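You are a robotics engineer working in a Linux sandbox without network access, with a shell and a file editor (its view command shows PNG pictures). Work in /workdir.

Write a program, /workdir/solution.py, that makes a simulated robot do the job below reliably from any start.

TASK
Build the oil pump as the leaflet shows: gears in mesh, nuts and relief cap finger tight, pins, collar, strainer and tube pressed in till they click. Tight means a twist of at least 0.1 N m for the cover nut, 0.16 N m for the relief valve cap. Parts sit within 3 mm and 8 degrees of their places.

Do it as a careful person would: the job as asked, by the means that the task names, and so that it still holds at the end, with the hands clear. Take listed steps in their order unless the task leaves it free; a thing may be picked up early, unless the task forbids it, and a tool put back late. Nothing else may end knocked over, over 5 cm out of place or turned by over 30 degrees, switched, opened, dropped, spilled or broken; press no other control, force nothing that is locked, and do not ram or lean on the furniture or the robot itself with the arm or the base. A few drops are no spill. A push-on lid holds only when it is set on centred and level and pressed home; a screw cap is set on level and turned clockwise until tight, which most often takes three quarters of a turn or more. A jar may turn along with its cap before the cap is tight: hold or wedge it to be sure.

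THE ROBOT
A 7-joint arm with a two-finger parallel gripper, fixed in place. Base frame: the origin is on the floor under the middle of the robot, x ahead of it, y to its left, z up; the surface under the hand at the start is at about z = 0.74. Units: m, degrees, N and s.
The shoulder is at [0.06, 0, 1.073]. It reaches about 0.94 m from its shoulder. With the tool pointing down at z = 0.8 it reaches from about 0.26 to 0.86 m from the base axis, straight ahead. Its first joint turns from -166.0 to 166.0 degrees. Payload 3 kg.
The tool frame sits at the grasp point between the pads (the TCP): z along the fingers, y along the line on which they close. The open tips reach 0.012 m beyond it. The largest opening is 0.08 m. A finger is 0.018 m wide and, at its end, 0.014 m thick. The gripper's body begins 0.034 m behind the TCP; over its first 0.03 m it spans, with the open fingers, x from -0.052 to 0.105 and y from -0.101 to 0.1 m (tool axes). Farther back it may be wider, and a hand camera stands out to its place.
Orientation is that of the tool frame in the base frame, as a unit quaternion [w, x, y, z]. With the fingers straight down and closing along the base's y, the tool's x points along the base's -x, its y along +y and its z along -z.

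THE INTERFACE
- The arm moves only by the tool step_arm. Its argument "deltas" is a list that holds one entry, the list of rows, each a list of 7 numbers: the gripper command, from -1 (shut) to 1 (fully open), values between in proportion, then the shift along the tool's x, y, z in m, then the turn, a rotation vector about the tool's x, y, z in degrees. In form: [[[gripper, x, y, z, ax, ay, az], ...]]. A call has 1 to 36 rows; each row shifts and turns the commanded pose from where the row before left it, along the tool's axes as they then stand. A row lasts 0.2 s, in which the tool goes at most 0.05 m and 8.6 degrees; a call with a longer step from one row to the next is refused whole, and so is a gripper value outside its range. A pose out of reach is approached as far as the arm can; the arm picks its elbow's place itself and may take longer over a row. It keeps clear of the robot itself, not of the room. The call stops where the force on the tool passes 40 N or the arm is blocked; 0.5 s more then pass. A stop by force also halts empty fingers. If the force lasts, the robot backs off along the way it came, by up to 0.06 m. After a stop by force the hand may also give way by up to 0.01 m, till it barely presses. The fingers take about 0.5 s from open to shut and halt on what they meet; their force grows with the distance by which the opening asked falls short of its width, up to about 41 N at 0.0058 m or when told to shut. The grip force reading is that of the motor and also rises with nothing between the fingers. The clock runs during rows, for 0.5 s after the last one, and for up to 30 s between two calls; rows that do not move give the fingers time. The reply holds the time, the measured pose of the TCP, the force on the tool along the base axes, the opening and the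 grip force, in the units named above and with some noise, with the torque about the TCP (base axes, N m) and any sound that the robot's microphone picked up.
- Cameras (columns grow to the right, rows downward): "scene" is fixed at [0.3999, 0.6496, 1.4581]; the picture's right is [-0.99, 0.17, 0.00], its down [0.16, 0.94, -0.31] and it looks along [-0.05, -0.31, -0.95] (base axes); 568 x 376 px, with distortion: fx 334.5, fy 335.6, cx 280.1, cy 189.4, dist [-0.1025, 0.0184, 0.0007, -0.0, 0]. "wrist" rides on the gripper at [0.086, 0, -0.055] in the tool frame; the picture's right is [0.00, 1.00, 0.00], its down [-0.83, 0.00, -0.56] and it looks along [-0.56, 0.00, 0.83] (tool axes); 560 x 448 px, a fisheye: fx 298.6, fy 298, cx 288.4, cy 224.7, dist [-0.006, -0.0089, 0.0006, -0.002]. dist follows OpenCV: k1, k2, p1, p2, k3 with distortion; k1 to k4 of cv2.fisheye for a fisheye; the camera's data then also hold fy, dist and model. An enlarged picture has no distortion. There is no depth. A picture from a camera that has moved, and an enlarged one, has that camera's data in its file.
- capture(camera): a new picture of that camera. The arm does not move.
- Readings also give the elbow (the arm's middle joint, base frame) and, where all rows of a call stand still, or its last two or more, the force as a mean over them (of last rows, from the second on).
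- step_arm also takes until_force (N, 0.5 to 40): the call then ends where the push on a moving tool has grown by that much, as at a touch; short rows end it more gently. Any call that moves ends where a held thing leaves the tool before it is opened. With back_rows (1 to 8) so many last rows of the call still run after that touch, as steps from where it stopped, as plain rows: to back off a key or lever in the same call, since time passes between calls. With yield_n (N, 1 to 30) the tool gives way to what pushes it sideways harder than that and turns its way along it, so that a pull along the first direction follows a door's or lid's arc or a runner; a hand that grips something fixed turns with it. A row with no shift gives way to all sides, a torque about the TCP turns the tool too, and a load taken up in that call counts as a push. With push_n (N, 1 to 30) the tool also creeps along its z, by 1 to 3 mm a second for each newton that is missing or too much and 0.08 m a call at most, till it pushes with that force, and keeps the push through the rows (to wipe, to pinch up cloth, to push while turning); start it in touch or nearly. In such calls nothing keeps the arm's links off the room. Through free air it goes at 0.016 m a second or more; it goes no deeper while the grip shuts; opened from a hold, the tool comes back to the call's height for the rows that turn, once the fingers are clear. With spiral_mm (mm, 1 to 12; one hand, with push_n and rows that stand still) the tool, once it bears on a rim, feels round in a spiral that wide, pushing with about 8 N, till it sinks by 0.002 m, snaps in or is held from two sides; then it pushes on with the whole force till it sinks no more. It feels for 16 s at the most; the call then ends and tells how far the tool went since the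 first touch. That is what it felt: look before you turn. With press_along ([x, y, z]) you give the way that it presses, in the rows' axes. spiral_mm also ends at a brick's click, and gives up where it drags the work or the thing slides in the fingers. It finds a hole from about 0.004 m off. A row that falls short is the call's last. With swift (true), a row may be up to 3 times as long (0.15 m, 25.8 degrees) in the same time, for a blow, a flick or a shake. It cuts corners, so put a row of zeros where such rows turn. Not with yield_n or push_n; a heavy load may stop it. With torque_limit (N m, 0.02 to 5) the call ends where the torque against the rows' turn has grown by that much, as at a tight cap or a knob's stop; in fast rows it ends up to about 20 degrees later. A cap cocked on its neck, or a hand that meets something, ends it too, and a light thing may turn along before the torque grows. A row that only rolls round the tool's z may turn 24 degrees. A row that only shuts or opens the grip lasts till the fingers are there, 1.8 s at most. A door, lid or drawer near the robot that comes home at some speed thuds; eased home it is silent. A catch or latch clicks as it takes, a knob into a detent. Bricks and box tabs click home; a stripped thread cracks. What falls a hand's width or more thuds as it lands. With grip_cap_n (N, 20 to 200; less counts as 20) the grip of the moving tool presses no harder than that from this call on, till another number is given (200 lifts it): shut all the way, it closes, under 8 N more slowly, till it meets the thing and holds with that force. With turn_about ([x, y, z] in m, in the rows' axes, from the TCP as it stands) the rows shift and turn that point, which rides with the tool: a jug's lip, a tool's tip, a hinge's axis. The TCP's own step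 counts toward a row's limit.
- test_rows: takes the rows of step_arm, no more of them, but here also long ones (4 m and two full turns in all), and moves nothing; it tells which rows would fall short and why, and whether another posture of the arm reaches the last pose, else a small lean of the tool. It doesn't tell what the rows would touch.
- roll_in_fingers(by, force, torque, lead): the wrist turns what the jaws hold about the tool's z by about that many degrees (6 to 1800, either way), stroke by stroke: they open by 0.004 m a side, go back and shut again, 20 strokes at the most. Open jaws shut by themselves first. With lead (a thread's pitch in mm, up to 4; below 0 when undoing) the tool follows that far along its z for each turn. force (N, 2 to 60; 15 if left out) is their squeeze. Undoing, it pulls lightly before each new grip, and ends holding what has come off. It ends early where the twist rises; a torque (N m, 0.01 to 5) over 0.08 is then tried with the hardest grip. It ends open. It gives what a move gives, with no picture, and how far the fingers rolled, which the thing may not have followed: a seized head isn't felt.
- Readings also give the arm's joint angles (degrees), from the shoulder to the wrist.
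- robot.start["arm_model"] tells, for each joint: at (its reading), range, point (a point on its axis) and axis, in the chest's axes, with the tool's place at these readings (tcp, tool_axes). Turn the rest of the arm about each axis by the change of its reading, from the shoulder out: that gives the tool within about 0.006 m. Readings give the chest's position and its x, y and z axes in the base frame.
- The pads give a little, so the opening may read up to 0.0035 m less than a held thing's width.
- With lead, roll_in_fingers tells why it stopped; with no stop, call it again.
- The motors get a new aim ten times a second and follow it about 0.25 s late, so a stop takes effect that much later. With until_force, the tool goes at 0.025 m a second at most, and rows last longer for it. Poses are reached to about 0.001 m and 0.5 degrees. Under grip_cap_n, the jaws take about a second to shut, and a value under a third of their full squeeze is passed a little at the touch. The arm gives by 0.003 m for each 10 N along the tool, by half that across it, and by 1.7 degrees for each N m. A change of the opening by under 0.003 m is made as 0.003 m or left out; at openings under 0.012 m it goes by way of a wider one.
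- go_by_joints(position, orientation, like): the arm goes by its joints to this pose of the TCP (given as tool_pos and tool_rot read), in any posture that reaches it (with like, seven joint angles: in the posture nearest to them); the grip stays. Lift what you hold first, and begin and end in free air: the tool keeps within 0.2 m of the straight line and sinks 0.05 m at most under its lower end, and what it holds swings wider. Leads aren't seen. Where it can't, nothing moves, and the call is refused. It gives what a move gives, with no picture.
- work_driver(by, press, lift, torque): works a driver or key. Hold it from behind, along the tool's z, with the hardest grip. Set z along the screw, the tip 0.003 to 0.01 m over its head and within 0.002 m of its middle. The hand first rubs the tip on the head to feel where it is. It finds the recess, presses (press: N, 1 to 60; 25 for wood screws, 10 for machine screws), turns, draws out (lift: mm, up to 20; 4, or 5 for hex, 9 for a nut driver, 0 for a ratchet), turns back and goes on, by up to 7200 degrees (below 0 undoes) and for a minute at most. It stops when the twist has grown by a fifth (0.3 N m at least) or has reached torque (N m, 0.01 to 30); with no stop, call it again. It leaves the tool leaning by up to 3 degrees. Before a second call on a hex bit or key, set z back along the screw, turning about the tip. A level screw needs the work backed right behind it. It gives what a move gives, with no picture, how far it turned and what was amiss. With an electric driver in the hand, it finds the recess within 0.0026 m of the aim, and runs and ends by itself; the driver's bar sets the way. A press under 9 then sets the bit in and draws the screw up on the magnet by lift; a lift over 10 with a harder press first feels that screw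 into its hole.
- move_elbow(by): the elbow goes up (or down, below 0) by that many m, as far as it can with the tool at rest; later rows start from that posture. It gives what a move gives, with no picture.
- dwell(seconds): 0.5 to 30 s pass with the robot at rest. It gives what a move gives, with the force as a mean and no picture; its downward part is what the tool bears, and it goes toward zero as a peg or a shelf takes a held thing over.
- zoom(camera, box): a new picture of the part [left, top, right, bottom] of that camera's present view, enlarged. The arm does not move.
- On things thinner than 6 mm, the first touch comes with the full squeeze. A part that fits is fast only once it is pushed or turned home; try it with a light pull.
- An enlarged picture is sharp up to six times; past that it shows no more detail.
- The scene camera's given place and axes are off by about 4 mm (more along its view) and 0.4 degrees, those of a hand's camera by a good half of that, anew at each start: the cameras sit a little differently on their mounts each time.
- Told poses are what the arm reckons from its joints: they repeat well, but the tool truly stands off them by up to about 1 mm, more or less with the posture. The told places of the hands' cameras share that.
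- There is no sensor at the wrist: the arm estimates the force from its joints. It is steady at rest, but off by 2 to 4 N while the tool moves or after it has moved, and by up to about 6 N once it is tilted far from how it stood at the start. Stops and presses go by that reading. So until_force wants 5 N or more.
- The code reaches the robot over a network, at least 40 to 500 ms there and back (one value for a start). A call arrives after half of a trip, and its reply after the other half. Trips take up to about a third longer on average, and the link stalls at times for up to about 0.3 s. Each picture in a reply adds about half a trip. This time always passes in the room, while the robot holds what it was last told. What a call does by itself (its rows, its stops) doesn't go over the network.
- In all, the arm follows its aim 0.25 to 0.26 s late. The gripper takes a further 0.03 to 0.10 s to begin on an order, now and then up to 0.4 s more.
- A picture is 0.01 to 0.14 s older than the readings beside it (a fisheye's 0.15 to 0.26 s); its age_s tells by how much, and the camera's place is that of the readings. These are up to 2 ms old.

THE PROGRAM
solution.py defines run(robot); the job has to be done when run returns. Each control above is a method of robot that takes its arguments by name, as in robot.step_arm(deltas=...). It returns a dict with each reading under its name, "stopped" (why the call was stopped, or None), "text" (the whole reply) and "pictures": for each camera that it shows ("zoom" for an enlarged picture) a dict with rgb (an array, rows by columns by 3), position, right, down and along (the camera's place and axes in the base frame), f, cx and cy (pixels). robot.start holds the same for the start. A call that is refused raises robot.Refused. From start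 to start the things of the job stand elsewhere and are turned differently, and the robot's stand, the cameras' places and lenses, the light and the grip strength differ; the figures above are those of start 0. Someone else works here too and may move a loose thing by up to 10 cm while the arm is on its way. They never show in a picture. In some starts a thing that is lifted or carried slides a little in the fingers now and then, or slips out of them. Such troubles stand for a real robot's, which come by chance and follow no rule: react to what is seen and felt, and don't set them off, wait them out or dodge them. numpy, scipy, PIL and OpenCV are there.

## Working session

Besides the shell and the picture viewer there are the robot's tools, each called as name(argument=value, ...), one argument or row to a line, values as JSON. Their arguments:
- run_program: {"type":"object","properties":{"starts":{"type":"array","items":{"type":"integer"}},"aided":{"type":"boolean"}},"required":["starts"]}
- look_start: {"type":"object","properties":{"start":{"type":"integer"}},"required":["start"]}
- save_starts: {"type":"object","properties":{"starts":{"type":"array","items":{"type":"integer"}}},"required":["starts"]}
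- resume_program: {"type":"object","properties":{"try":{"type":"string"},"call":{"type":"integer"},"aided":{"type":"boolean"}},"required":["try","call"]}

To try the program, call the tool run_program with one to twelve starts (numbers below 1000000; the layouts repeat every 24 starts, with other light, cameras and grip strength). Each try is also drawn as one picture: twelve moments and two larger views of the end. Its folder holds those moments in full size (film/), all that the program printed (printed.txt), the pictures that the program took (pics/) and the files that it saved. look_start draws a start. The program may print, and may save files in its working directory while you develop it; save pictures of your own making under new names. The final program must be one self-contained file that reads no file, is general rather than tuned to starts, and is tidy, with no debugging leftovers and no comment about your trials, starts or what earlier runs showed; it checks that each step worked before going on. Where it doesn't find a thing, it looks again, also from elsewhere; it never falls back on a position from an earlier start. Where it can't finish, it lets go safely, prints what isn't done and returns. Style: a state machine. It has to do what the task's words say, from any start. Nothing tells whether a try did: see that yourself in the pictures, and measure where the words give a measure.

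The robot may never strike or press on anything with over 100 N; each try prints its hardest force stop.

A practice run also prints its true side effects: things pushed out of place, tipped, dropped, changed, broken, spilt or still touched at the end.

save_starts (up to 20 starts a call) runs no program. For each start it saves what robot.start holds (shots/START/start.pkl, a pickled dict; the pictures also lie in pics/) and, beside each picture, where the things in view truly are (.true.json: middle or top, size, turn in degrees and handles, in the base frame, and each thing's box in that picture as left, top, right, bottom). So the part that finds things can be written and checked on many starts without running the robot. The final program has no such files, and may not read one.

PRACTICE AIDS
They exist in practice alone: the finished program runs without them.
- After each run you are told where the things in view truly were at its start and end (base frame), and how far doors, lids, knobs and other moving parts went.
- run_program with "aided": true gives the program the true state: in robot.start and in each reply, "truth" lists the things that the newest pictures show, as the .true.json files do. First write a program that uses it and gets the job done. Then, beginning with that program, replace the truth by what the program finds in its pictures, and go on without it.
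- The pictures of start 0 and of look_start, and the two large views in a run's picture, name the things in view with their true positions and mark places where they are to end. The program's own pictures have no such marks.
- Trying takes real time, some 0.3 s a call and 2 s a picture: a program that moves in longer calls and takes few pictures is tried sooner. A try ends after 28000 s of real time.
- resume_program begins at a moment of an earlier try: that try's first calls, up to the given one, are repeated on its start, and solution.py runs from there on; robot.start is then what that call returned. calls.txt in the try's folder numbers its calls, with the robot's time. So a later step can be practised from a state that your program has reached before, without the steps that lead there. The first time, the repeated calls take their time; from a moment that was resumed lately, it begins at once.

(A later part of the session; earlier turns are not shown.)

```bash
cd /workdir; cat dev/src/50_plan.py
```

```text
# ---------------------------------------------------------------- planning

@dataclass
class Band:
    """A stretch of a part, along its axis, that the pads can close on, and the directions in which they can."""
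    bottom: float
    top: float
    width: float
    period: float = 0   # the directions come that many degrees apart; any will do if 0
    phase: float = 0


# The first band of each part is the one by which it is fitted.
BANDS = {
    'pin': [Band(0, 22, 11.8)],
    'spindle': [Band(0, 50, 14)],
    'idler gear': [Band(0, 25, 45.8, 36, 18)],
    'drive gear': [Band(45, 70, 14), Band(10, 35, 45.8, 36, 18)],
    'cover': [Band(12, 25.4, 27.9, 180, 90)],
    'nut': [Band(2.5, 12, 13, 60)],
    'plunger': [Band(0, 22, 16)],
    'spring': [Band(0, 29.4, 13.8)],
    'cap': [Band(3, 21, 30, 60)],
    'sprocket': [Band(7, 17, 28), Band(0, 6, 53.4)],
    'collar': [Band(0, 12, 22)],
    'tube': [Band(22, 60, 19)],
    'strainer': [Band(68, 82, 56), Band(27, 47, 20)],
}
# For parts that lie: where their end faces are, and how far above the axis the pads take them.
ENDS = {'pin': (0, 22, 0), 'spindle': (0, 50, 0), 'idler gear': (0, 25, 12), 'drive gear': (10, 35, 19),
        'nut': (0.5, 12, 0), 'plunger': (0, 22, 0), 'spring': (0.5, 29.4, 0), 'cap': (0, 24, 0), 'collar': (0, 12, 2),
        'tube': (0, 60, 0)}
TILTS = (0, 12, 19, 25, 31, -12, -24, -34, -44)


@dataclass
class Stance:
    """A pose of the tool with joint angles that reach it."""
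    tool: np.ndarray
    joints: np.ndarray
    cost: float
    hold: 'Hold' = None


@dataclass
class Hold:
    """A part in the fingers: its pose in the tool's frame, its width there and an opening that clears it."""
    name: str
    pose: np.ndarray
    width: float
    clear: float

    @property
    def load(self):
        return apply(self.pose, SHAPES[self.name].hull[::5])


def raised(T, height):
    return shift(z=height) @ T


def lean_of(T):
    return angle_between(T[:3, 2], Z)


def frames(thing):
    """The thing's pose, and the one with its ends changed over where they are alike."""
    flipped = thing.pose @ about(thing.shape.centre, turn(X, 180))
    return [thing.pose, flipped] if KINDS[thing.name].reversible else [thing.pose]


def upright(thing):
    return min(frames(thing), key=lean_of)


def tipping_angle(shape):
    foot = shape.corners[shape.corners[:, 2] < shape.low[2] + 0.2]
    return np.degrees(np.arctan2(np.abs(foot[:, :2]).max(0).min(), shape.weight_point[2]))


def tool_at(point, closing, tilt):
    """The tool with its pads' middle at the point, closing along that direction and tilted about it."""
    x = unit(np.cross(closing, -Z))
    return pose(np.column_stack([x, closing, np.cross(x, closing)]), point) @ turn(Y, -tilt) @ shift(z=-PAD_MIDDLE)


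def pad_reach(tilt):
    """How far below their middle the tilted pads end."""
    return 9.2 * np.abs(level(tilt)).sum()


def closings(T, band):
    directions = [T[:3, :3] @ level(yaw) for yaw in np.arange(0, 360, band.period or 15) + band.phase]
    return [direction for direction in directions if abs(direction[2]) < 0.27]


def fitting_grips(thing, bite):
    """Tool poses from straight above, with bite mm of the part between the pads: (tool, width, how far it may rise)."""
    T, band = upright(thing), BANDS[thing.name][0]
    if lean_of(T) < 6:
        for closing in closings(T, band):
            point = apply(T, [0, 0, band.top - bite + pad_reach(0)])
            yield tool_at(point, level(heading(closing)), 0), band.width, min(bite - 7, 4)


def moving_grips(thing):
    """Tool poses in which the part can be carried, however it lies: (tool, width, how far it may rise)."""
    T = upright(thing)
    lean = lean_of(T)
    if abs(lean - 90) > 45:
        for band, tilt in itertools.product(BANDS[thing.name], TILTS):
            bite, sign = min(band.top - band.bottom, 15), np.sign(90 - lean)
            point = apply(T, [0, 0, (band.top if sign > 0 else band.bottom) + sign * (pad_reach(tilt) - bite)])
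            for closing in closings(T, band):
                yield tool_at(point, closing, tilt), band.width, bite - 6 - abs(tilt) / 20
        return
    across = unit(np.cross(Z, T[:3, 2]))
    for tilt, side in itertools.product(TILTS, (1, -1)):
        give = pad_reach(tilt) - 3 - min(abs(tilt), 24) / 16
        for band in BANDS[thing.name]:
            inset = min(4, (band.top - band.bottom) / 2)
            for height in np.linspace(band.bottom + inset, band.top - inset, int((band.top - band.bottom) // 10) + 1):
                yield tool_at(apply(T, [0, 0, height]), side * across, tilt), band.width, give
        if thing.name in ENDS and abs(lean - 90) < 22:
            bottom, top, above = ENDS[thing.name]
            for aside in (0, 5, -5):
                point = apply(T, [0, 0, (bottom + top) / 2]) + above * np.cross(T[:3, 2], across) + aside * across
                yield tool_at(point, side * T[:3, 2], tilt), top - bottom, give


def awkward_grips(thing):
    """The same grips with the tool rolled to one side, or turned so that the closing pads have to turn the part."""
    for tool, width, give in moving_grips(thing):
        middle = apply(tool, [0, 0, PAD_MIDDLE])
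        for roll in (-24, -16, -8, 8, 16, 24):
            yield about(middle, turn(level(heading(tool[:3, 1]) + 90), roll)) @ tool, width, give
        if abs(lean_of(thing.pose) - 90) < 45:
            for skew in (-24, -12, 12, 24):
                yield about(middle, turn(Z, skew)) @ tool, width + abs(skew) / 5, give


def fouls(thing, tool, width, opening):
    """Whether the part itself is in the way of the hand, or of the pads as they close."""
    x, y, z = apply(inverse(tool) @ thing.pose, thing.shape.hull).T
    pads = (np.abs(x) < 9.5) & (z < 12) & (z > -7) & (np.abs(y) > width / 2 + 2)
    fingers = (np.abs(x) < 12) & (z <= -7) & (np.abs(y) > width / 2 + 8) & (np.abs(y) < opening / 2 + 30)
    palm = z < np.interp(x, (-60, -56, -28, -25, 25, 28, 66, 70), (-200, -45, -45, -32, -32, -55, -55, -40))
    return (pads | fingers | palm).any()


def on_floor(name, attitude):
    """The pose of a part in that attitude, its middle over the origin and its lowest point just above it."""
    R = pose(attitude[:3, :3])
    return shift(*-apply(R, SHAPES[name].centre)[:2], 0.3 - apply(R, SHAPES[name].hull)[:, 2].min()) @ R


def righted(hold, overturned=False):
    """The attitude nearest upright in which the hand can let the part go on the bench; None if it would fall back."""
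    if KINDS[hold.name].reversible and hold.pose[:3, 2] @ (X - Z) < 0:
        hold.pose = hold.pose @ about(SHAPES[hold.name].centre, turn(X, 180))
    axis = unit(np.cross(hold.pose[2, :3], -Z))
    for lean in np.arange(0, 112 if overturned else 0.55 * tipping_angle(SHAPES[hold.name]), 2):
        tool = on_floor(hold.name, turn(axis, lean)) @ inverse(hold.pose)
        sunk = max(3 - apply(tool, HAND)[:, 2].min(), 1 - apply(tool, finger_points(hold.width + 6))[:, 2].min())
        if sunk < (9 if overturned else 0):
            return turn(axis, lean)
    return None


class Planner:
    """Chooses grips, places and ways that keep the robot clear of all it knows of."""

    def __init__(self, space):
        self.space, self.kinematics = space, space.kinematics

    def stances(self, options, near, most):
        """Stances, the cheapest first, for the best of the options (cost, tool, hold) that the arm reaches."""
        found = []
        options = sorted((o for o in options if self.kinematics.within_reach(o[1])), key=lambda option: option[0])
        for tried, (cost, tool, hold) in enumerate(options):
            if tried >= (most if found else 4 * most):
                break
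            for q in self.kinematics.postures(tool):
                above = self.kinematics.solve(raised(tool, 125), q, 0)
                if above is not None and self.space.link_depth(q) < 0:
                    strain = max(self.kinematics.strain(q), self.kinematics.strain(above))
                    if strain < 0.9:
                        found.append(Stance(tool, q, cost + 1.5 * strain + np.abs(q - near).max() / 300, hold))
        return sorted(found, key=lambda stance: stance.cost)

    def pick_options(self, thing, grips):
        """Those of the grips that there is room for, as (cost, tool, hold)."""
        options = []
        for tool, width, give in grips:
            if not self.kinematics.within_reach(tool):
                continue
            for gap, penalty in ((14, 0), (9, 0.3), (5, 1.0)):
                opening = min(width + gap, 80)
                rise = max(self.space.rise(tool, width, opening), 0)
                while rise <= give and fouls(thing, raised(tool, rise), width, opening):
                    rise += 1.5
                if rise <= give:
                    tool = raised(tool, rise)
                    crowded = self.space.depth(apply(tool, finger_points(opening)), WIDE) > 0
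                    askew = angle_between(tool[:3, 2], -Z) / 60 + 3 * abs(tool[2, 1])
                    askew += np.hypot(*(tool[:3, 3] - apply(thing.pose, thing.shape.weight_point))[:2]) / 100
                    hold = Hold(thing.name, inverse(tool) @ upright(thing), width, opening)
                    options.append((penalty + 0.3 * crowded + rise / 15 + askew, tool, hold))
                    break
        return options

    def places(self, hold, goals, near, spare):
        """Stances for bringing the held part to one of the goals (cost, pose), or to within spare mm above it."""
        options = []
        for cost, goal in goals:
            tool = goal @ inverse(hold.pose)
            if self.kinematics.within_reach(tool):
                rise = max(self.space.rise(tool, hold.width + 6), 0)
                if rise <= spare:
                    options.append((cost + rise / 12, raised(tool, rise), hold))
        return self.stances(options, near, 10)

    def free_spots(self, around):
        """Bare places on the mat that the arm reaches with ease, the handiest first."""
        ground = self.space.ground
        ticks = np.arange(-600, 601, 25)
        spots = np.array([[*(around[:2] + offset), ground.table] for offset in itertools.product(ticks, ticks)])
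        reach = np.linalg.norm((spots - self.kinematics.shoulder)[:, :2], axis=1)
        spots = spots[(ground.margin(spots) > 60) & (reach > 400) & (reach < 720)]
        rim = np.array([r * level(angle) for r in (5, 15) for angle in range(0, 360, 30)])
        spots = spots[(self.space.top(spots[:, None] + rim, LOOSE) == ground.table).all(1)]
        wide = np.array([r * level(angle) for r in (50, 90, 130) for angle in range(0, 360, 20)])
        clutter = np.clip(self.space.top(spots[:, None] + wide, LOOSE) - ground.table - 8, 0, 50).mean(1)
        spots = spots[np.argsort(np.linalg.norm(spots - around, axis=1) + 40 * clutter)]
        apart = []
        for spot in spots:
            if all(np.linalg.norm(spot - other) > 55 for other in apart) and len(apart) < 16:
                apart.append(spot)
        return apart

    def set_downs(self, hold, attitude, spots, near, drop=0.5):
        """Stances for setting the held part down, turned any way about the vertical from that attitude."""
        attitude, hull, ground = on_floor(hold.name, attitude), SHAPES[hold.name].hull[::3], self.space.ground
        for first in range(0, len(spots), 2):
            goals = [(0.1 * k, shift(*spot) @ turn(Z, yaw) @ attitude)
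                     for k, spot in enumerate(spots[first:first + 2]) for yaw in range(0, 360, 20)]
            goals = [(cost, goal) for cost, goal in goals if self.space.top(apply(goal, hull), WIDE).max() == ground.table
                     and ground.margin(apply(goal, hull)).min() > 15]
            stances = self.places(hold, goals, near, drop)
            if stances:
                return stances
        return []

    def to_fit(self, thing, seat, goals, near):
        """A pick from which the part can go straight to its seat, or None."""
        for pick in self.stances(self.pick_options(thing, fitting_grips(thing, seat.bite)), near, 12)[:6]:
            if self.places(pick.hold, goals, pick.joints, seat.spare):
                return pick
        return None

    def to_stand(self, thing, near):
        """A pick from which the part can be set down nearer upright, on a free spot; or None."""
        overturned = lean_of(upright(thing)) > 135
        options = []
        for cost, tool, hold in self.pick_options(thing, moving_grips(thing)):
            attitude = righted(hold, overturned)
            if attitude is not None:
                options.append((cost + lean_of(attitude) / tipping_angle(thing.shape), tool, hold))
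        spots = self.free_spots(thing.centre) if options else []
        for pick in self.stances(options, near, 16)[:4]:
            if self.set_downs(pick.hold, righted(pick.hold, overturned), spots, pick.joints, 10 if overturned else 0.5):
                return pick
        return None

    def to_shift(self, thing, near):
        """A pick from which the part can be laid elsewhere as it lies, or None."""
        for grips in (moving_grips, awkward_grips):
            picks = self.stances(self.pick_options(thing, grips(thing)), near, 16)
            if picks:
                return picks[0]
        return None

    def lay_down(self, hold, attitude, spots, near):
        """A stance for laying the held part where it can be stood up from, or None."""
        fallback = None
        for first in range(0, len(spots), 2):
            for stance in self.set_downs(hold, attitude, spots[first:first + 2], near, 4)[:4]:
                fallback = fallback or stance
                if self.to_stand(self.space.ground.lower(Thing(hold.name, stance.tool @ hold.pose)), stance.joints):
                    return stance
        return fallback

    def way(self, start, end, opening, load):
        """Joint angles to pass on a clear way by the joints, arched by the shoulder as far as need be; or None."""
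        shoulder = np.eye(7)[1]
        routes = [[start, end]]
        for lift in (5, 10, 17, 26, 38):
            routes += [[start, (start + end) / 2 - lift * shoulder, end],
                       [start, start - lift * shoulder, end - lift * shoulder, end]]
        for route in routes:
            stops = []
            for a, b in zip(route, route[1:]):
                leg = self.leg(a, b, opening, load)
                if leg is None:
                    break
                stops += leg
            else:
                return stops
        return None

    def leg(self, start, end, opening, load):
        """Stops that cut a move by the joints into nearly straight pieces; None if it isn't clear."""
        count = int(np.abs(end - start).max() // 24 + 1) * 6
        path = start + np.linspace(0, 1, count + 1)[:, None] * (end - start)
        tools = [self.kinematics.forward(q)[0] for q in path]
        if (any(self.space.travel_rise(tool, opening, load) > 10 for tool in tools)
                or any(self.space.link_depth(q) > 0 for q in path[::2]) or end[1] < self.kinematics.limits[1, 0] + 5):
            return None
        places = np.array([tool[:3, 3] for tool in tools])
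        for pieces in (1, 2, 3, 6):
            ends = np.arange(pieces + 1) * count // pieces
            if all(straight_enough(places[a:b + 1]) for a, b in zip(ends, ends[1:])):
                return list(path[ends[1:]])
        return None


def straight_enough(places):
    chord = places[0] + np.linspace(0, 1, len(places))[:, None] * (places[-1] - places[0])
    return np.linalg.norm(places - chord, axis=1).max() < 150 and places[:, 2].min() > places[[0, -1], 2].min() - 30
```

```bash
cd /workdir; cat dev/src/55_scene.py dev/src/57_hand.py
```

```text
# ---------------------------------------------------------------- moving about and looking

class Trouble(Exception):
    """A step did not go as planned."""


def expect(condition, trouble):
    if not condition:
        raise Trouble(trouble)


BENCH = 740.0
NO_LOAD = np.empty((0, 3))


class Workplace:
    """What is known of the bench, and the moves and looks that rest on it."""

    def __init__(self, arm):
        self.arm, self.kinematics = arm, arm.kinematics
        self.ground = self.space = self.planner = self.body = self.hold = None
        self.furniture = []     # the leaflet and the boards
        self.loose = []         # the parts that lie about
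        self.fitted = []        # the parts on the pump, with their poses in the body's frame

    @property
    def pump(self):
        return [self.body] + [Thing(part.name, self.body.pose @ part.pose) for part in self.fitted] if self.body else []

    def things(self, but=None):
        return [thing for thing in self.furniture + self.pump + self.loose if thing is not but]

    def held(self, view):
        return [Thing(self.hold.name, view.tool @ self.hold.pose)] if self.hold else []

    def hiders(self, view, but=None):
        """What may be in the way of a look at the pump, as (shape, pose)."""
        things = self.pump + self.held(view) + hand_things(view.tool, view.opening)
        return [(thing.shape, thing.pose) for thing in things if thing.name != but]

    def map_bench(self, ground, unknown=0):
        self.ground, self.space = ground, Space(ground, self.kinematics, unknown)
        self.planner = Planner(self.space)

    def travel(self, tool, joints):
        """Goes to a pose in free air by a way that is clear."""
        arm, space = self.arm, self.space
        space.fill(self.things())
        aside, turned = np.hypot(*(tool - arm.aim)[:2, 3]), np.linalg.norm(rotation_vector(tool @ inverse(arm.aim)))
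        if aside > 10 or turned > 10:
            load, opening = self.hold.load if self.hold else NO_LOAD, max(arm.opening, arm.asked)
            first, last = (raised(T, max(space.travel_rise(T, opening, load) + 8, 0)) for T in (arm.aim, tool))
            expect(arm.move(first), 'the arm was stopped on its way')
            joints = self.kinematics.solve(last, joints, 0)
            way = joints is not None and self.planner.way(arm.joints, joints, opening, load)
            expect(way, 'there is no clear way for the arm')
            stops = [self.kinematics.forward(q)[0] for q in way[:-1]] + [last]
            expect(all(map(arm.jump, stops, way)), 'the arm was stopped on its way')
        expect(arm.move(tool), 'the arm was stopped on its way')

    def hover(self, stance, height):
        """Goes to that height over a stance."""
        tool = raised(stance.tool, height)
        joints = self.kinematics.solve(tool, stance.joints, 0)
        self.travel(tool, stance.joints if joints is None else joints)

    def viewpoints(self, point, distance, sides):
        """Options (cost, tool, None) that show the point from that far, for each side (yaw, elevation)."""
        for yaw, elevation in sides:
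            R = tool_down(yaw, 60 - elevation)[:3, :3]
            eye = point + distance * (np.cos(np.radians(elevation)) * level(yaw) + np.sin(np.radians(elevation)) * Z)
            yield (90 - elevation) / 40, pose(R, eye - R @ self.arm.camera.mount[:3, 3]), None

    def look(self, point, distance, size, sides=tuple(itertools.product(range(0, 360, 30), (88, 74, 60)))):
        """A view of size mm around the point, from the handiest of the sides; None if the arm reaches none."""
        self.space.fill(self.things())
        options = [o for o in self.viewpoints(point, distance, sides) if self.space.travel_rise(o[1], 80, NO_LOAD) < 0]
        for stance in self.planner.stances(options, self.arm.joints, 12)[:1]:
            self.travel(stance.tool, stance.joints)
            return self.snap(point, size)
        return None

    def snap(self, point, size):
        self.arm.rest()
        return self.arm.picture(point, size)

    def overview(self, point):
        """A wide view from high above; needs no map."""
        options = self.viewpoints(point, 560, itertools.product(range(0, 360, 30), (88, 76)))
        stances = [Stance(tool, q, cost + self.kinematics.strain(q) + np.abs(q - self.arm.joints).max() / 200)
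                   for cost, tool, _ in options for q in self.kinematics.postures(tool)]
        if stances:
            stance = min(stances, key=lambda stance: stance.cost)
            self.arm.jump(stance.tool, stance.joints)
        return self.snap(point, 1100)

    def bench_axes(self):
        """The middle of the mat's front edge, and the directions along that edge and away from the robot."""
        outline = np.c_[self.ground.outline, np.full(4, self.ground.table)]
        edges = [(a + b) / 2 for a, b in zip(outline, np.roll(outline, 1, axis=0))]
        front = min(edges, key=lambda middle: np.hypot(*middle[:2]))
        away = unit(outline.mean(0) - front)
        return front, np.cross(Z, away), away

    def find_furniture(self):
        """Finds the mat, the leaflet and the body in wide views."""
        arm = self.arm
        arm.move(raised(arm.aim, max(BENCH + 380 - arm.aim[2, 3], 0)))
        ahead = heading(arm.tool[:3, 3] - self.kinematics.shoulder)
        views = [self.overview(self.kinematics.shoulder * [1, 1, 0] + 580 * level(ahead) + BENCH * Z)]
        self.ground = Ground(BENCH, views)
        front, along, away = self.bench_axes()
        middle = front + 230 * away - along * (front @ along)
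        views += [self.overview(middle + side * along) for side in sorted((-240, 0, 280), key=lambda side: np.linalg.norm(
            middle + side * along - arm.tool[:3, 3]))[1:]]
        self.map_bench(Ground(BENCH, views), unknown=95)
        self.furniture, self.body = [], None
        leaflet = find_large('leaflet', views, [], self.ground)
        self.furniture = [leaflet] if leaflet else []
        self.body = find_large('body', views, self.furniture, self.ground)
        expect(self.body, 'the pump body is not to be seen')
        return views

    def calibrate_camera(self):
        """Corrects the camera from close views of the body, and measures the bench's height by it."""
        centre, views = self.body.centre, []
        outward = heading(centre - self.kinematics.shoulder)
        for yaw, elevation, distance in ((270, 70, 280), (20, 80, 300), (90, 80, 300), (180, 62, 240)):
            sides = [(outward + yaw + offset, elevation) for offset in (0, 25, -25)]
            views += filter(None, [self.look(centre, distance, 210, sides)])
        self.arm.set_opening(PAD_GAP)
        pads = self.snap(apply(self.arm.tool, [0, 0, -5]), 80)
        self.arm.set_opening(80)
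        self.body = Thing('body', calibrate(self.arm.camera, self.body.pose, views, pads))
        self.ground.table = self.body.pose[2, 3]

    def tiles(self, rows=(110, 310)):
        """Views that cover the bench in reach, one after the other."""
        front, along, away = self.bench_axes()
        front -= along * (front @ along)
        sides = np.arange(-480, 601, 180)[::int(np.sign(-self.arm.tool[:3, 3] @ along)) or 1]
        for k, depth in enumerate(rows):
            for side in sides[::1 if k % 2 == 0 else -1]:
                point = front + depth * away + side * along
                if self.ground.margin(point) > 0 and np.hypot(*(point - self.kinematics.shoulder)[:2]) < 920:
                    yield from filter(None, [self.look(point, 440, 380)])

    def survey(self):
        """Finds all that is on the bench."""
        overviews = self.find_furniture()
        self.calibrate_camera()
        tiles = list(self.tiles())
        self.furniture = [climb(self.ground.lower(leaflet), [Evidence(v, [], self.ground) for v in overviews + tiles])
                          for leaflet in self.furniture]
        for name in BOARDS:
            board = find_large(name, overviews, self.things(), self.ground)
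            if board:
                self.furniture.append(self.square_up(board, tiles))
        self.ground.lay([thing for thing in self.furniture if thing.name in BOARDS] + [self.body])
        self.loose = detect([seat.name for seat in SEATS], tiles, self.things(), self.ground)
        self.map_bench(self.ground)

    def square_up(self, board, views):
        """A roughly placed board, fitted to closer views either way round."""
        evidences = [Evidence(view, self.things(), self.ground) for view in views if view.sees(board.centre, -60)]
        hiders = {evidence.view: evidence.hiders() for evidence in evidences}
        poses = [relocate(board.shape, board.pose @ turn(Z, flip), list(hiders), 8, 3, hiders.get) for flip in (0, 180)]
        return max((judge(Thing(board.name, T), evidences) for T in poses), key=lambda thing: thing.quality)

    def follow_body(self):
        """Measures the body's place anew from where the hand is; tells whether it was still about there."""
        view = self.snap(self.body.centre, 200)
        hiders = self.hiders(view, but='body')
        T = relocate(self.body.shape, self.body.pose, [view], 4, 1.5, lambda _: hiders)
        if edge_support(self.body.shape, T, [view], lambda _: hiders) > 0.55:
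            self.body.pose = T
            return True
        return False

    def find_body_again(self):
        view = self.look(self.body.centre, 440, 420)
        body = view and find_large('body', [view], self.furniture + self.held(view), self.ground)
        expect(body, 'the pump body is not to be seen')
        poses = [relocate(body.shape, T, [view], 10, 5) for T in (self.body.pose, body.pose)]
        self.body = Thing('body', max(poses, key=lambda T: edge_support(body.shape, T, [view])))
        self.ground.lay(self.ground.boards + [self.body])

    def looks_round(self, point, distance, size, turns, elevations=(80, 68)):
        """Views of a point from sides that lie these turns from the present one, or as near to them as may be."""
        for yaw in heading(self.arm.tool[:3, 0]) + np.array(turns):
            tries = (itertools.product(yaw + np.array(offsets), elevations)
                     for offsets in ((0, 25, -25), (50, -50, 80, -80), (110, -110, 145, -145, 180)))
            yield from itertools.islice(filter(None, (self.look(point, distance, size, sides) for sides in tries)), 1)

    def sweeps(self, last_seen):
        """Sets of views in which to look for a lost part: near its last place first, then all over the bench."""
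        if last_seen is not None:
            yield list(self.looks_round(np.r_[last_seen[:2], self.ground.table], 380, 340, (0, 100)))
        yield list(self.tiles((50, 210, 370)))
        yield list(self.looks_round(self.body.centre, 330, 330, (0, 90, 180, 270)))

    def missing(self, needed):
        return list((Counter(needed) - Counter(thing.name for thing in self.loose)).elements())

    def take_stock(self, views, needed, ruled_out):
        """Forgets the parts whose places the views show bare, and finds those of the needed ones that are missing."""
        for evidence in (Evidence(view, self.furniture + self.pump, self.ground) for view in views):
            self.loose = [thing for thing in self.loose if not evidence.denies(thing)]
        self.loose += detect(self.missing(needed), views, self.things(), self.ground, ruled_out)

# ---------------------------------------------------------------- handling parts

class Hand:
    """Takes parts, measures how it holds them, and sets them down."""

    def __init__(self, place):
        self.place, self.arm = place, place.arm

    def sight(self, thing, stance):
        """The part as a close view from above the stance shows it; None if it is not there."""
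        place = self.place
        place.hover(stance, 85 + thing.shape.radius / 2)
        view = place.snap(thing.centre, 2.4 * thing.shape.radius + 60)
        evidence = Evidence(view, place.things(but=thing), place.ground)
        seen = refine(thing, [evidence], place.ground)
        support = edge_support(seen.shape, seen.pose, [view], lambda _: evidence.hiders())
        return seen if max(seen.quality, support - 0.05) > 0.55 else None

    def grasp(self, thing, stance):
        """Takes the part and lifts it a little."""
        place, arm, hold = self.place, self.arm, stance.hold
        arm.asked = hold.clear
        over = raised(stance.tool, max(apply(thing.pose, thing.shape.hull)[:, 2].max() - stance.tool[2, 3], 0) + 22)
        arm.move(raised(stance.tool, max(arm.aim[2, 3] - stance.tool[2, 3], 50)))
        if not (arm.move(over, 20) and arm.move(stance.tool, 4, until_force=8)):
            arm.move(raised(arm.aim, 40))
            raise Trouble(f'the fingers met something over the {thing.name}')
        arm.set_opening(0)
        if not hold.width - 6 < arm.opening < hold.width + 3:
            self.let_go(hold.clear)
            raise Trouble(f'the fingers missed the {thing.name}')
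        place.loose.remove(thing)
        place.hold = Hold(hold.name, inverse(arm.tool) @ stance.tool @ hold.pose, hold.width, hold.clear)
        place.hold.pose[1, 3] = hold.pose[1, 3]
        arm.move(raised(arm.aim, 30), 15)

    def let_go(self, opening):
        """Opens the fingers and draws them back."""
        arm = self.arm
        arm.set_opening(opening)
        self.place.hold = None
        arm.move(arm.aim @ shift(z=-45), 12)

    @property
    def lost_hold(self):
        return self.place.hold is not None and self.arm.opening < self.place.hold.width - 7

    def check_hold(self):
        if self.lost_hold:
            raise Trouble(f'the {self.place.hold.name} slipped out of the fingers')

    def inspect(self):
        """Measures how the part sits in the fingers."""
        hold, shape = self.place.hold, SHAPES[self.place.hold.name]
        view = self.place.snap(apply(self.arm.tool @ hold.pose, shape.centre), 2.2 * shape.radius + 25)
        self.check_hold()
        hiders = [(thing.shape, thing.pose) for thing in hand_things(view.tool, view.opening)]
        before, axes, pivot = view.tool @ hold.pose, view.tool[:3, :3], apply(view.tool, [0, 0, PAD_MIDDLE])
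        ragged, found = KINDS[hold.name].ragged, []
        freedom = (0.1, 1, 2, 0.1, 0.1, 1) if ragged else (2, 1, 2, 2, 8, 3)
        for play, swivel, handicap in ((2, 6, 0), (8, 24, 0.15 if ragged else 0.08)):
            ranges = (0, 0, play, 0, 0, 0) if ragged and not handicap else (play, 0, play, 0, swivel, 0)
            poses = nearby(before, pivot, ranges, (0.7, 1, 0.7, 1, 2, 1), axes)
            T = poses[search(shape, poses, [view], 0.3, lambda _: hiders).argmax()]
            T = fit(shape, T, [view], (1.2, 0.8, 0.5, 0.4), freedom, axes, lambda _: hiders)
            found.append((edge_support(shape, T, [view], lambda _: hiders) - handicap, T))
        support, T = max(found, key=lambda pair: pair[0])
        if hold.name == 'sprocket':
            T = right_way_round(Thing(hold.name, T), [view], lambda _: hiders).pose

        # One picture tells distance poorly, so a small change along the line of sight is mostly left out.
        was, now = apply(before, shape.centre), apply(T, shape.centre)
        ray = unit(now - view.eye)
        doubt = 1 / (1 + (np.linalg.norm(now - was) / 1.6) ** 4)
        hold.pose = inverse(view.tool) @ shift(*-doubt * np.dot(now - was, ray) * ray) @ T
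        return support

    def put_away(self, around, stand=False, overturned=False):
        """Sets the held part on a free spot near a point: as upright as may be, or else as it is held."""
        place, planner, hold = self.place, self.place.planner, self.place.hold

        def best_stance(spots):
            attitude = righted(hold, overturned) if stand else None
            if attitude is not None:
                for stance in planner.set_downs(hold, attitude, spots, self.arm.joints, 10 if overturned else 0.5):
                    return stance
            return planner.lay_down(hold, self.arm.tool @ hold.pose, spots, self.arm.joints)

        place.space.fill(place.things())
        spots = planner.free_spots(np.r_[around[:2], place.ground.table])
        stance = best_stance(spots)
        if stance:
            place.hover(stance, 25)
            before = hold.pose
            self.inspect()
            if np.abs(apply(before, SHAPES[hold.name].hull) - apply(hold.pose, SHAPES[hold.name].hull)).max() > 1:
                stance = best_stance(sorted(spots, key=lambda spot: np.linalg.norm(spot - (stance.tool @ before)[:3, 3])))
        if not stance:
            raise Trouble(f'there is no room to set the {hold.name} down')
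        self.set_down(stance)

    def set_down(self, stance):
        """Lowers the held part onto the bench and leaves it there."""
        place, arm, hold = self.place, self.arm, self.place.hold
        place.hover(stance, 15)
        self.check_hold()
        beyond = np.clip(-place.space.rise(stance.tool, hold.width, hold.width + 12), 0, 1.3)
        if arm.move(raised(stance.tool, 4), 8, until_force=8):
            arm.move(raised(stance.tool, -beyond), 1, until_force=5)
        thing = Thing(hold.name, arm.tool @ hold.pose)
        self.let_go(hold.width + 12)
        place.loose.append(place.ground.settle(thing) if lean_of(upright(thing)) < 45 else place.ground.lower(thing))
```

```bash
cd /workdir; cat dev/src/58_fit.py dev/src/60_job.py
```

```text
# ---------------------------------------------------------------- fitting parts

FINGERTIPS = 12.0   # how far they reach beyond the TCP
FIRM = 33.0         # a push that takes any press fit home


class Fitter:
    """Brings the held part onto its seat, makes it fast, and measures where it sits."""

    def __init__(self, place):
        self.place, self.arm = place, place.arm

    def fitted(self, name):
        return next(part for part in self.place.fitted if part.name == name)

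    def goals(self, seat):
        """The poses in which the part may end, as (cost, pose)."""
        if seat.name == 'drive gear':
            yaws = 18 - heading(self.fitted('idler gear').pose[:3, 0]) + np.arange(0, 360, 36)
        elif seat.name == 'sprocket':
            yaws = heading(self.fitted('drive gear').pose[:3, 0]) + np.arange(0, 360, 90)
        else:
            yaws = [0] if seat.name == 'cover' else range(0, 360, 15)
        return [(0, self.place.body.pose @ shift(*seat.at, seat.home) @ turn(Z, yaw)) for yaw in yaws]

    def hover(self, seat, gap):
        """Holds the part that far over its seat's entry; tells whether it can be fitted as it is held."""
        place = self.place
        place.space.fill(place.things())
        for stance in place.planner.places(place.hold, self.goals(seat), self.arm.joints, seat.spare)[:1]:
            place.hover(stance, seat.entry + gap - self.height(stance.tool))
            return True
        return False

    def height(self, tool=None):
        """The held part's height in the body's frame."""
        tool = self.arm.tool if tool is None else tool
        return (inverse(self.place.body.pose) @ tool @ self.place.hold.pose)[2, 3]

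    def find_square(self):
        """Measures how the square of the drive shaft is turned."""
        place, shaft, square = self.place, self.fitted('drive gear'), SHAPES['square']
        T = place.body.pose @ shaft.pose
        view = place.snap(apply(T, square.centre), 50)
        hiders = place.hiders(view, but='drive gear')
        poses = nearby(T, T[:3, 3], (1, 1, 0, 0, 0, 45), (0.5, 0.5, 1, 1, 1, 2))
        T = poses[search(square, poses, [view], 0.3, lambda _: hiders).argmax()]
        T = fit(square, T, [view], (1, 0.6, 0.4), (1, 1, 1, 0.01, 0.01, 10), occluders=lambda _: hiders)
        shaft.pose = pose((inverse(place.body.pose) @ T)[:3, :3], shaft.pose[:3, 3])

    def insert(self, seat):
        """Lowers the held part as far as the fingers can follow it; gives its height then."""
        place, arm, hold = self.place, self.arm, self.place.hold
        now = arm.tool @ hold.pose
        goal = min((T for _, T in self.goals(seat)), key=lambda T: np.linalg.norm(rotation_vector(T @ inverse(now))))
        home = goal @ inverse(hold.pose)
        lowest = np.clip(place.space.rise(home, hold.width + 6), -1.5, seat.spare)
        if seat.thread:
            lowest = seat.spare - 2

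        def lower():
            arm.move(raised(arm.aim, min(self.height(home) + lowest - self.height(arm.aim), 0)), 2, until_force=6)

        expect(arm.move(raised(home, seat.entry + 4 - seat.home), 8, rest=1, until_force=8),
               f'the {seat.name} met something over its seat')
        lower()
        for remedy in (lambda: arm.feel_for_hole(20 if seat.clicks else 8), self.wiggle):
            if self.height() > seat.held_to + 1.5:
                remedy()
                lower()
        arm.move(arm.tool)
        if self.height() > seat.held_to + 1.5:
            arm.move(raised(arm.aim, seat.entry + 12 - self.height()), 4)
            raise Trouble(f'the {seat.name} does not go onto its seat')
        return self.height()

    def wiggle(self):
        """Twists the held part to and fro under a light push."""
        axis, pushed = (self.arm.tool @ self.place.hold.pose)[:3, 3], raised(self.arm.tool, -2)
        angles = 10 * np.sin(np.radians(np.arange(0, 361, 20)))
        self.arm.follow([about(axis, turn(Z, angle)) @ pushed for angle in angles])

    def over(self, seat, height):
        """The tool straight down on the seat's axis, turned as it is now."""
        attitude = tool_down(heading(self.arm.aim[:3, 0]))
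        return pose(attitude[:3, :3], apply(self.place.body.pose, [*seat.at, height]))

    def press(self, seat, height):
        """Presses on the part with the shut fingertips, harder and harder, till it clicks."""
        arm, clicks = self.arm, self.arm.clicks
        touch = self.over(seat, height + SHAPES[seat.name].high[2] + FINGERTIPS)
        arm.move(raised(touch, 15))
        arm.set_opening(0)
        arm.move(raised(touch, 6), rest=2)
        idle = arm.force[2]
        arm.move(raised(touch, -3), 2, until_force=6)
        for _ in range(16):
            lack = FIRM - (arm.force[2] - max(min(idle, 2), -2))
            if arm.clicks > clicks or lack < 1 or not arm.move(raised(arm.aim, -np.clip(lack / 4, 0.8, 3)), rest=1):
                break
        arm.move(raised(touch, 4), 8)
        arm.move(raised(touch, 25))
        arm.set_opening(50)

    def screw(self, seat, height):
        """Turns the nut or cap down from that height; tells whether it came up tight, and again under the hardest grip."""
        arm, thread = self.arm, seat.thread
        arm.set_opening(1.16 * BANDS[seat.name][0].width + 6)
        grip = self.over(seat, height + thread.grip)
        arm.move(raised(grip, max(arm.aim[2, 3] - grip[2, 3], 0)))
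        expect(arm.move(grip, 4, until_force=8), f'the fingers met something beside the {seat.name}')
        left, stops = 360 * (height - seat.home) / thread.pitch + 540, 0
        while left > 0 and stops < 2:
            squeeze = 60 if stops or height < seat.home + 1 else 18
            rolled, resisted = arm.roll(200 if stops else np.clip(left, 200, 1800), squeeze, thread)
            left, stops = left - max(rolled, 120), stops + 1 if resisted else 0
        arm.move(raised(arm.aim, 40), 12)
        return stops == 2

    def measure(self, seat, view):
        """The part on its seat's axis, in the body's frame, with how well the view bears it out as its quality."""
        place, shape, period = self.place, SHAPES[seat.name], KINDS[seat.name].period % 360
        hiders, found = place.hiders(view), []

        def fitted(T, freedom):
            return fit(shape, T, [view], (1.2, 0.8, 0.5), freedom, occluders=lambda _: hiders)

        def support(T):
            return edge_support(shape, T, [view], lambda _: hiders)

        for height in np.arange(seat.held_to - 4 if seat.hidden else seat.home, seat.entry + 4, 7):
            T = place.body.pose @ shift(*seat.at, height)
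            poses = nearby(T, T[:3, 3], (0, 0, 4, 0, 0, period / 2), (1, 1, 0.7, 1, 1, 30 / shape.radius))
            T = poses[search(shape, poses, [view], 0.4, lambda _: hiders).argmax()]
            found.append(fitted(T, (0.2, 0.2, 3, 0.01, 0.01, 10)))
        T = max(found, key=support)
        askew = fitted(T, (1, 1, 0.3, 2, 2, 10))
        return Thing(seat.name, inverse(place.body.pose) @ T, max(support(T), support(askew)))

    def examine(self, seat):
        """Measures the part on its seat, from further sides as long as it doesn't show plainly at home."""
        place, shape = self.place, SHAPES[seat.name]
        centre, size = apply(place.body.pose @ shift(*seat.at, seat.home), shape.centre), 2.2 * shape.radius + 40
        further = place.looks_round(centre, 190 + shape.radius, size, () if seat.hidden else (70, -70), (60,))
        found = []
        for view in itertools.chain([place.snap(centre, size)], further):
            found.append(self.measure(seat, view))
            if found[-1].quality > 0.6 and found[-1].pose[2, 3] < seat.highest:
                return found[-1]
        return max(found, key=lambda part: part.quality)


# ---------------------------------------------------------------- the job

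State = Enum('State', 'SURVEY SEARCH CHOOSE APPROACH GRASP SET_DOWN ALIGN INSERT PRESS SCREW CHECK RECOVER FINISH END')
Purpose = Enum('Purpose', 'FIT STAND SHIFT')
PATIENCE = 24   # picks, searches and setbacks that one step may take


class Job:
    """The state machine. Each state is the method of its name, and gives the state that comes next."""

    def __init__(self, robot):
        self.arm = Arm(robot)
        self.place = Workplace(self.arm)
        self.hand, self.fitter = Hand(self.place), Fitter(self.place)
        self.surveyed = False
        self.part = self.purpose = self.pick = None     # the part in work, what for it is picked up, and how
        self.last_seen = None                           # where a part went missing
        self.ruled_out = []                             # finds that a closer look did not bear out
        self.efforts = Counter()                        # what the present step has taken so far
        self.height = None                              # the part's height on its seat, once it is left there
        self.fast = False                               # whether it has clicked or come up tight

    def run(self):
        state = State.SURVEY
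        while state is not State.END:
            state = self.advance(state)

    def advance(self, state):
        try:
            return getattr(self, state.name.lower())()
        except Exception as trouble:
            print(f'{state.name}: {trouble}')
            if state is State.FINISH:
                return State.END
            return State.RECOVER if self.spend('setbacks') else State.FINISH

    def spend(self, effort):
        """Counts an effort; tells whether the step is still worth going on with."""
        self.efforts[effort] += 1
        return sum(self.efforts.values()) <= PATIENCE

    @property
    def remaining(self):
        return SEATS[len(self.place.fitted):]

    @property
    def seat(self):
        return self.remaining[0]

    @property
    def needed(self):
        return [seat.name for seat in self.remaining]

    def candidates(self):
        parts = [part for part in self.place.loose if part.name == self.seat.name]
        return sorted(parts, key=lambda part: np.linalg.norm(part.centre - self.place.body.centre))

    def plan(self, part, purpose, without=None):
        """A pick of the part for that purpose, or None."""
        place, near = self.place, self.arm.joints
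        place.space.fill([thing for thing in place.things(but=part) if thing is not without])
        if purpose is Purpose.FIT:
            return place.planner.to_fit(part, self.seat, self.fitter.goals(self.seat), near)
        return (place.planner.to_stand if purpose is Purpose.STAND else place.planner.to_shift)(part, near)

    def hemmed_in(self):
        """Loose parts beside the pump that the hand will no longer get at when their turn comes."""
        place = self.place
        for part in place.loose:
            if part.name in self.needed and np.linalg.norm(part.centre - place.body.centre) < 160:
                before = self.remaining[:self.needed.index(part.name)]
                coming = [Thing(seat.name, place.body.pose @ shift(*seat.at, seat.home)) for seat in before]
                place.space.fill(place.furniture + place.pump + coming)
                if coming and not place.planner.to_shift(part, self.arm.joints):
                    yield part

    def blockers(self):
        """Loose parts that keep the hand from the part that is due."""
        for part in self.candidates():
            others = sorted(self.place.loose, key=lambda other: np.linalg.norm(other.centre - part.centre))[1:5]
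            yield from (other for other in others if self.plan(part, Purpose.SHIFT, without=other))

    def options(self):
        """What to pick up next and what for, the best first."""
        if not self.efforts:
            yield from ((part, Purpose.SHIFT) for part in self.hemmed_in())
        for purpose in Purpose:
            yield from ((part, purpose) for part in self.candidates())
        yield from ((part, Purpose.SHIFT) for part in self.blockers())

    def survey(self):
        self.place.survey()
        self.surveyed = True
        return State.SEARCH if self.place.missing(self.needed) else State.CHOOSE

    def search(self):
        place = self.place
        if not self.spend('searches') or self.efforts['searches'] > 6:
            return State.FINISH
        self.arm.set_opening(80)
        for views in place.sweeps(self.last_seen):
            place.take_stock(views, self.needed, self.ruled_out)
            if not place.missing(self.needed):
                break
        if not self.candidates():
            place.loose = detect(self.needed, list(place.tiles()), place.furniture + place.pump, place.ground,
                                 self.ruled_out)
        self.last_seen = None
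        if self.height is not None and self.seat.name in place.missing(self.needed):
            return State.CHECK
        self.height = None
        return State.CHOOSE if self.candidates() else State.FINISH

    def choose(self):
        if not self.remaining:
            return State.FINISH
        if not self.candidates():
            return State.SEARCH
        for self.part, self.purpose in self.options():
            self.pick = self.plan(self.part, self.purpose)
            if self.pick:
                return State.APPROACH if self.spend('picks') else State.FINISH
        for part in self.candidates():
            self.place.loose.remove(part)
            self.last_seen = part.centre
        return State.SEARCH

    def approach(self):
        for _ in range(2):
            seen = self.hand.sight(self.part, self.pick)
            if seen is None:
                self.place.loose.remove(self.part)
                self.ruled_out.append(self.part)
                self.last_seen = self.part.centre
                return State.SEARCH
            self.part.pose = seen.pose
            self.pick = self.plan(self.part, self.purpose)
            if self.pick is None:
                return State.CHOOSE
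            if np.abs(self.pick.joints - self.arm.joints).max() < 40:
                break
        return State.GRASP

    def grasp(self):
        self.hand.grasp(self.part, self.pick)
        self.hand.inspect()
        return State.ALIGN if self.purpose is Purpose.FIT else State.SET_DOWN

    def set_down(self):
        self.hand.put_away(self.part.centre, self.purpose is Purpose.STAND, lean_of(upright(self.part)) > 135)
        return State.CHOOSE

    def align(self):
        if self.fitter.hover(self.seat, 85):
            if not self.place.follow_body():
                self.hand.check_hold()
                self.place.find_body_again()
                raise Trouble('the pump body was not where it had been')
            if self.seat.name == 'sprocket':
                self.fitter.find_square()
            if self.fitter.hover(self.seat, 14):
                self.hand.inspect()
                if self.fitter.hover(self.seat, 14):
                    return State.INSERT
        self.purpose = Purpose.STAND
        return State.SET_DOWN

    def insert(self):
        seat, clicks, width = self.seat, self.arm.clicks, self.place.hold.width
        height = self.fitter.insert(seat)
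        self.hand.check_hold()
        self.height, self.fast = height, self.arm.clicks > clicks if seat.clicks else not seat.thread
        if seat.thread:
            self.height, self.place.hold = seat.held_to, None
            return State.SCREW
        self.hand.let_go(width + 9)
        return State.CHECK if self.fast else State.PRESS

    def press(self):
        clicks = self.arm.clicks
        self.fitter.press(self.seat, self.height)
        self.fast = self.fast or self.arm.clicks > clicks or self.efforts['presses'] >= 2
        return State.CHECK if self.spend('presses') else State.FINISH

    def screw(self):
        self.fast = self.fitter.screw(self.seat, self.height)
        return State.CHECK if self.spend('turns') else State.FINISH

    def check(self):
        place, seat = self.place, self.seat
        part = self.fitter.examine(seat)
        if part.quality < 0.72 and seat.hidden:
            part = Thing(seat.name, shift(*seat.at, seat.home))
        elif part.quality < 0.5:
            self.height, self.last_seen = None, apply(place.body.pose, [*seat.at, seat.home])
            return State.SEARCH
        self.height = part.pose[2, 3]
        if self.fast and self.height < seat.highest:
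            place.fitted.append(Thing(seat.name, pose(part.pose[:3, :3], (*seat.at, seat.home))))
            self.height, self.efforts = None, Counter()
            return State.CHOOSE
        if seat.clicks or seat.thread:
            return State.PRESS if seat.clicks else State.SCREW
        self.part, self.purpose, self.height = Thing(seat.name, place.body.pose @ part.pose), Purpose.FIT, None
        self.pick = self.plan(self.part, self.purpose)
        if self.pick is None or not self.spend('picks'):
            return State.FINISH
        place.loose.append(self.part)
        place.hover(self.pick, 60)
        return State.GRASP

    def recover(self):
        arm, place = self.arm, self.place
        arm.rest()
        if self.hand.lost_hold:
            seat, (*at, _) = self.seat, apply(inverse(place.body.pose), arm.tool[:3, 3])
            if self.purpose is Purpose.FIT and np.hypot(*np.subtract(at, seat.at)) < 8:
                self.height, self.fast = seat.entry, not (seat.clicks or seat.thread)
            self.last_seen, place.hold = arm.tool[:3, 3], None
            arm.move(raised(arm.tool, 40))
            return State.SEARCH
        arm.move(raised(arm.tool, 40), 10)
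        if not self.surveyed:
            return State.SURVEY
        if place.hold is None:
            return State.CHOOSE if self.height is None else State.CHECK
        if self.purpose is Purpose.FIT and self.efforts['setbacks'] % 3 == 0:
            self.purpose = Purpose.STAND
        return State.ALIGN if self.purpose is Purpose.FIT else State.SET_DOWN

    def finish(self):
        print('Not done: ' + ', '.join(self.needed) if self.remaining else 'The pump is built.')
        if self.place.hold and not self.hand.lost_hold:
            self.hand.put_away(self.arm.tool[:3, 3])
        self.arm.move(raised(self.arm.tool, 100), 15)
        self.arm.set_opening(80)
        return State.END


def run(robot):
    Job(robot).run()
```

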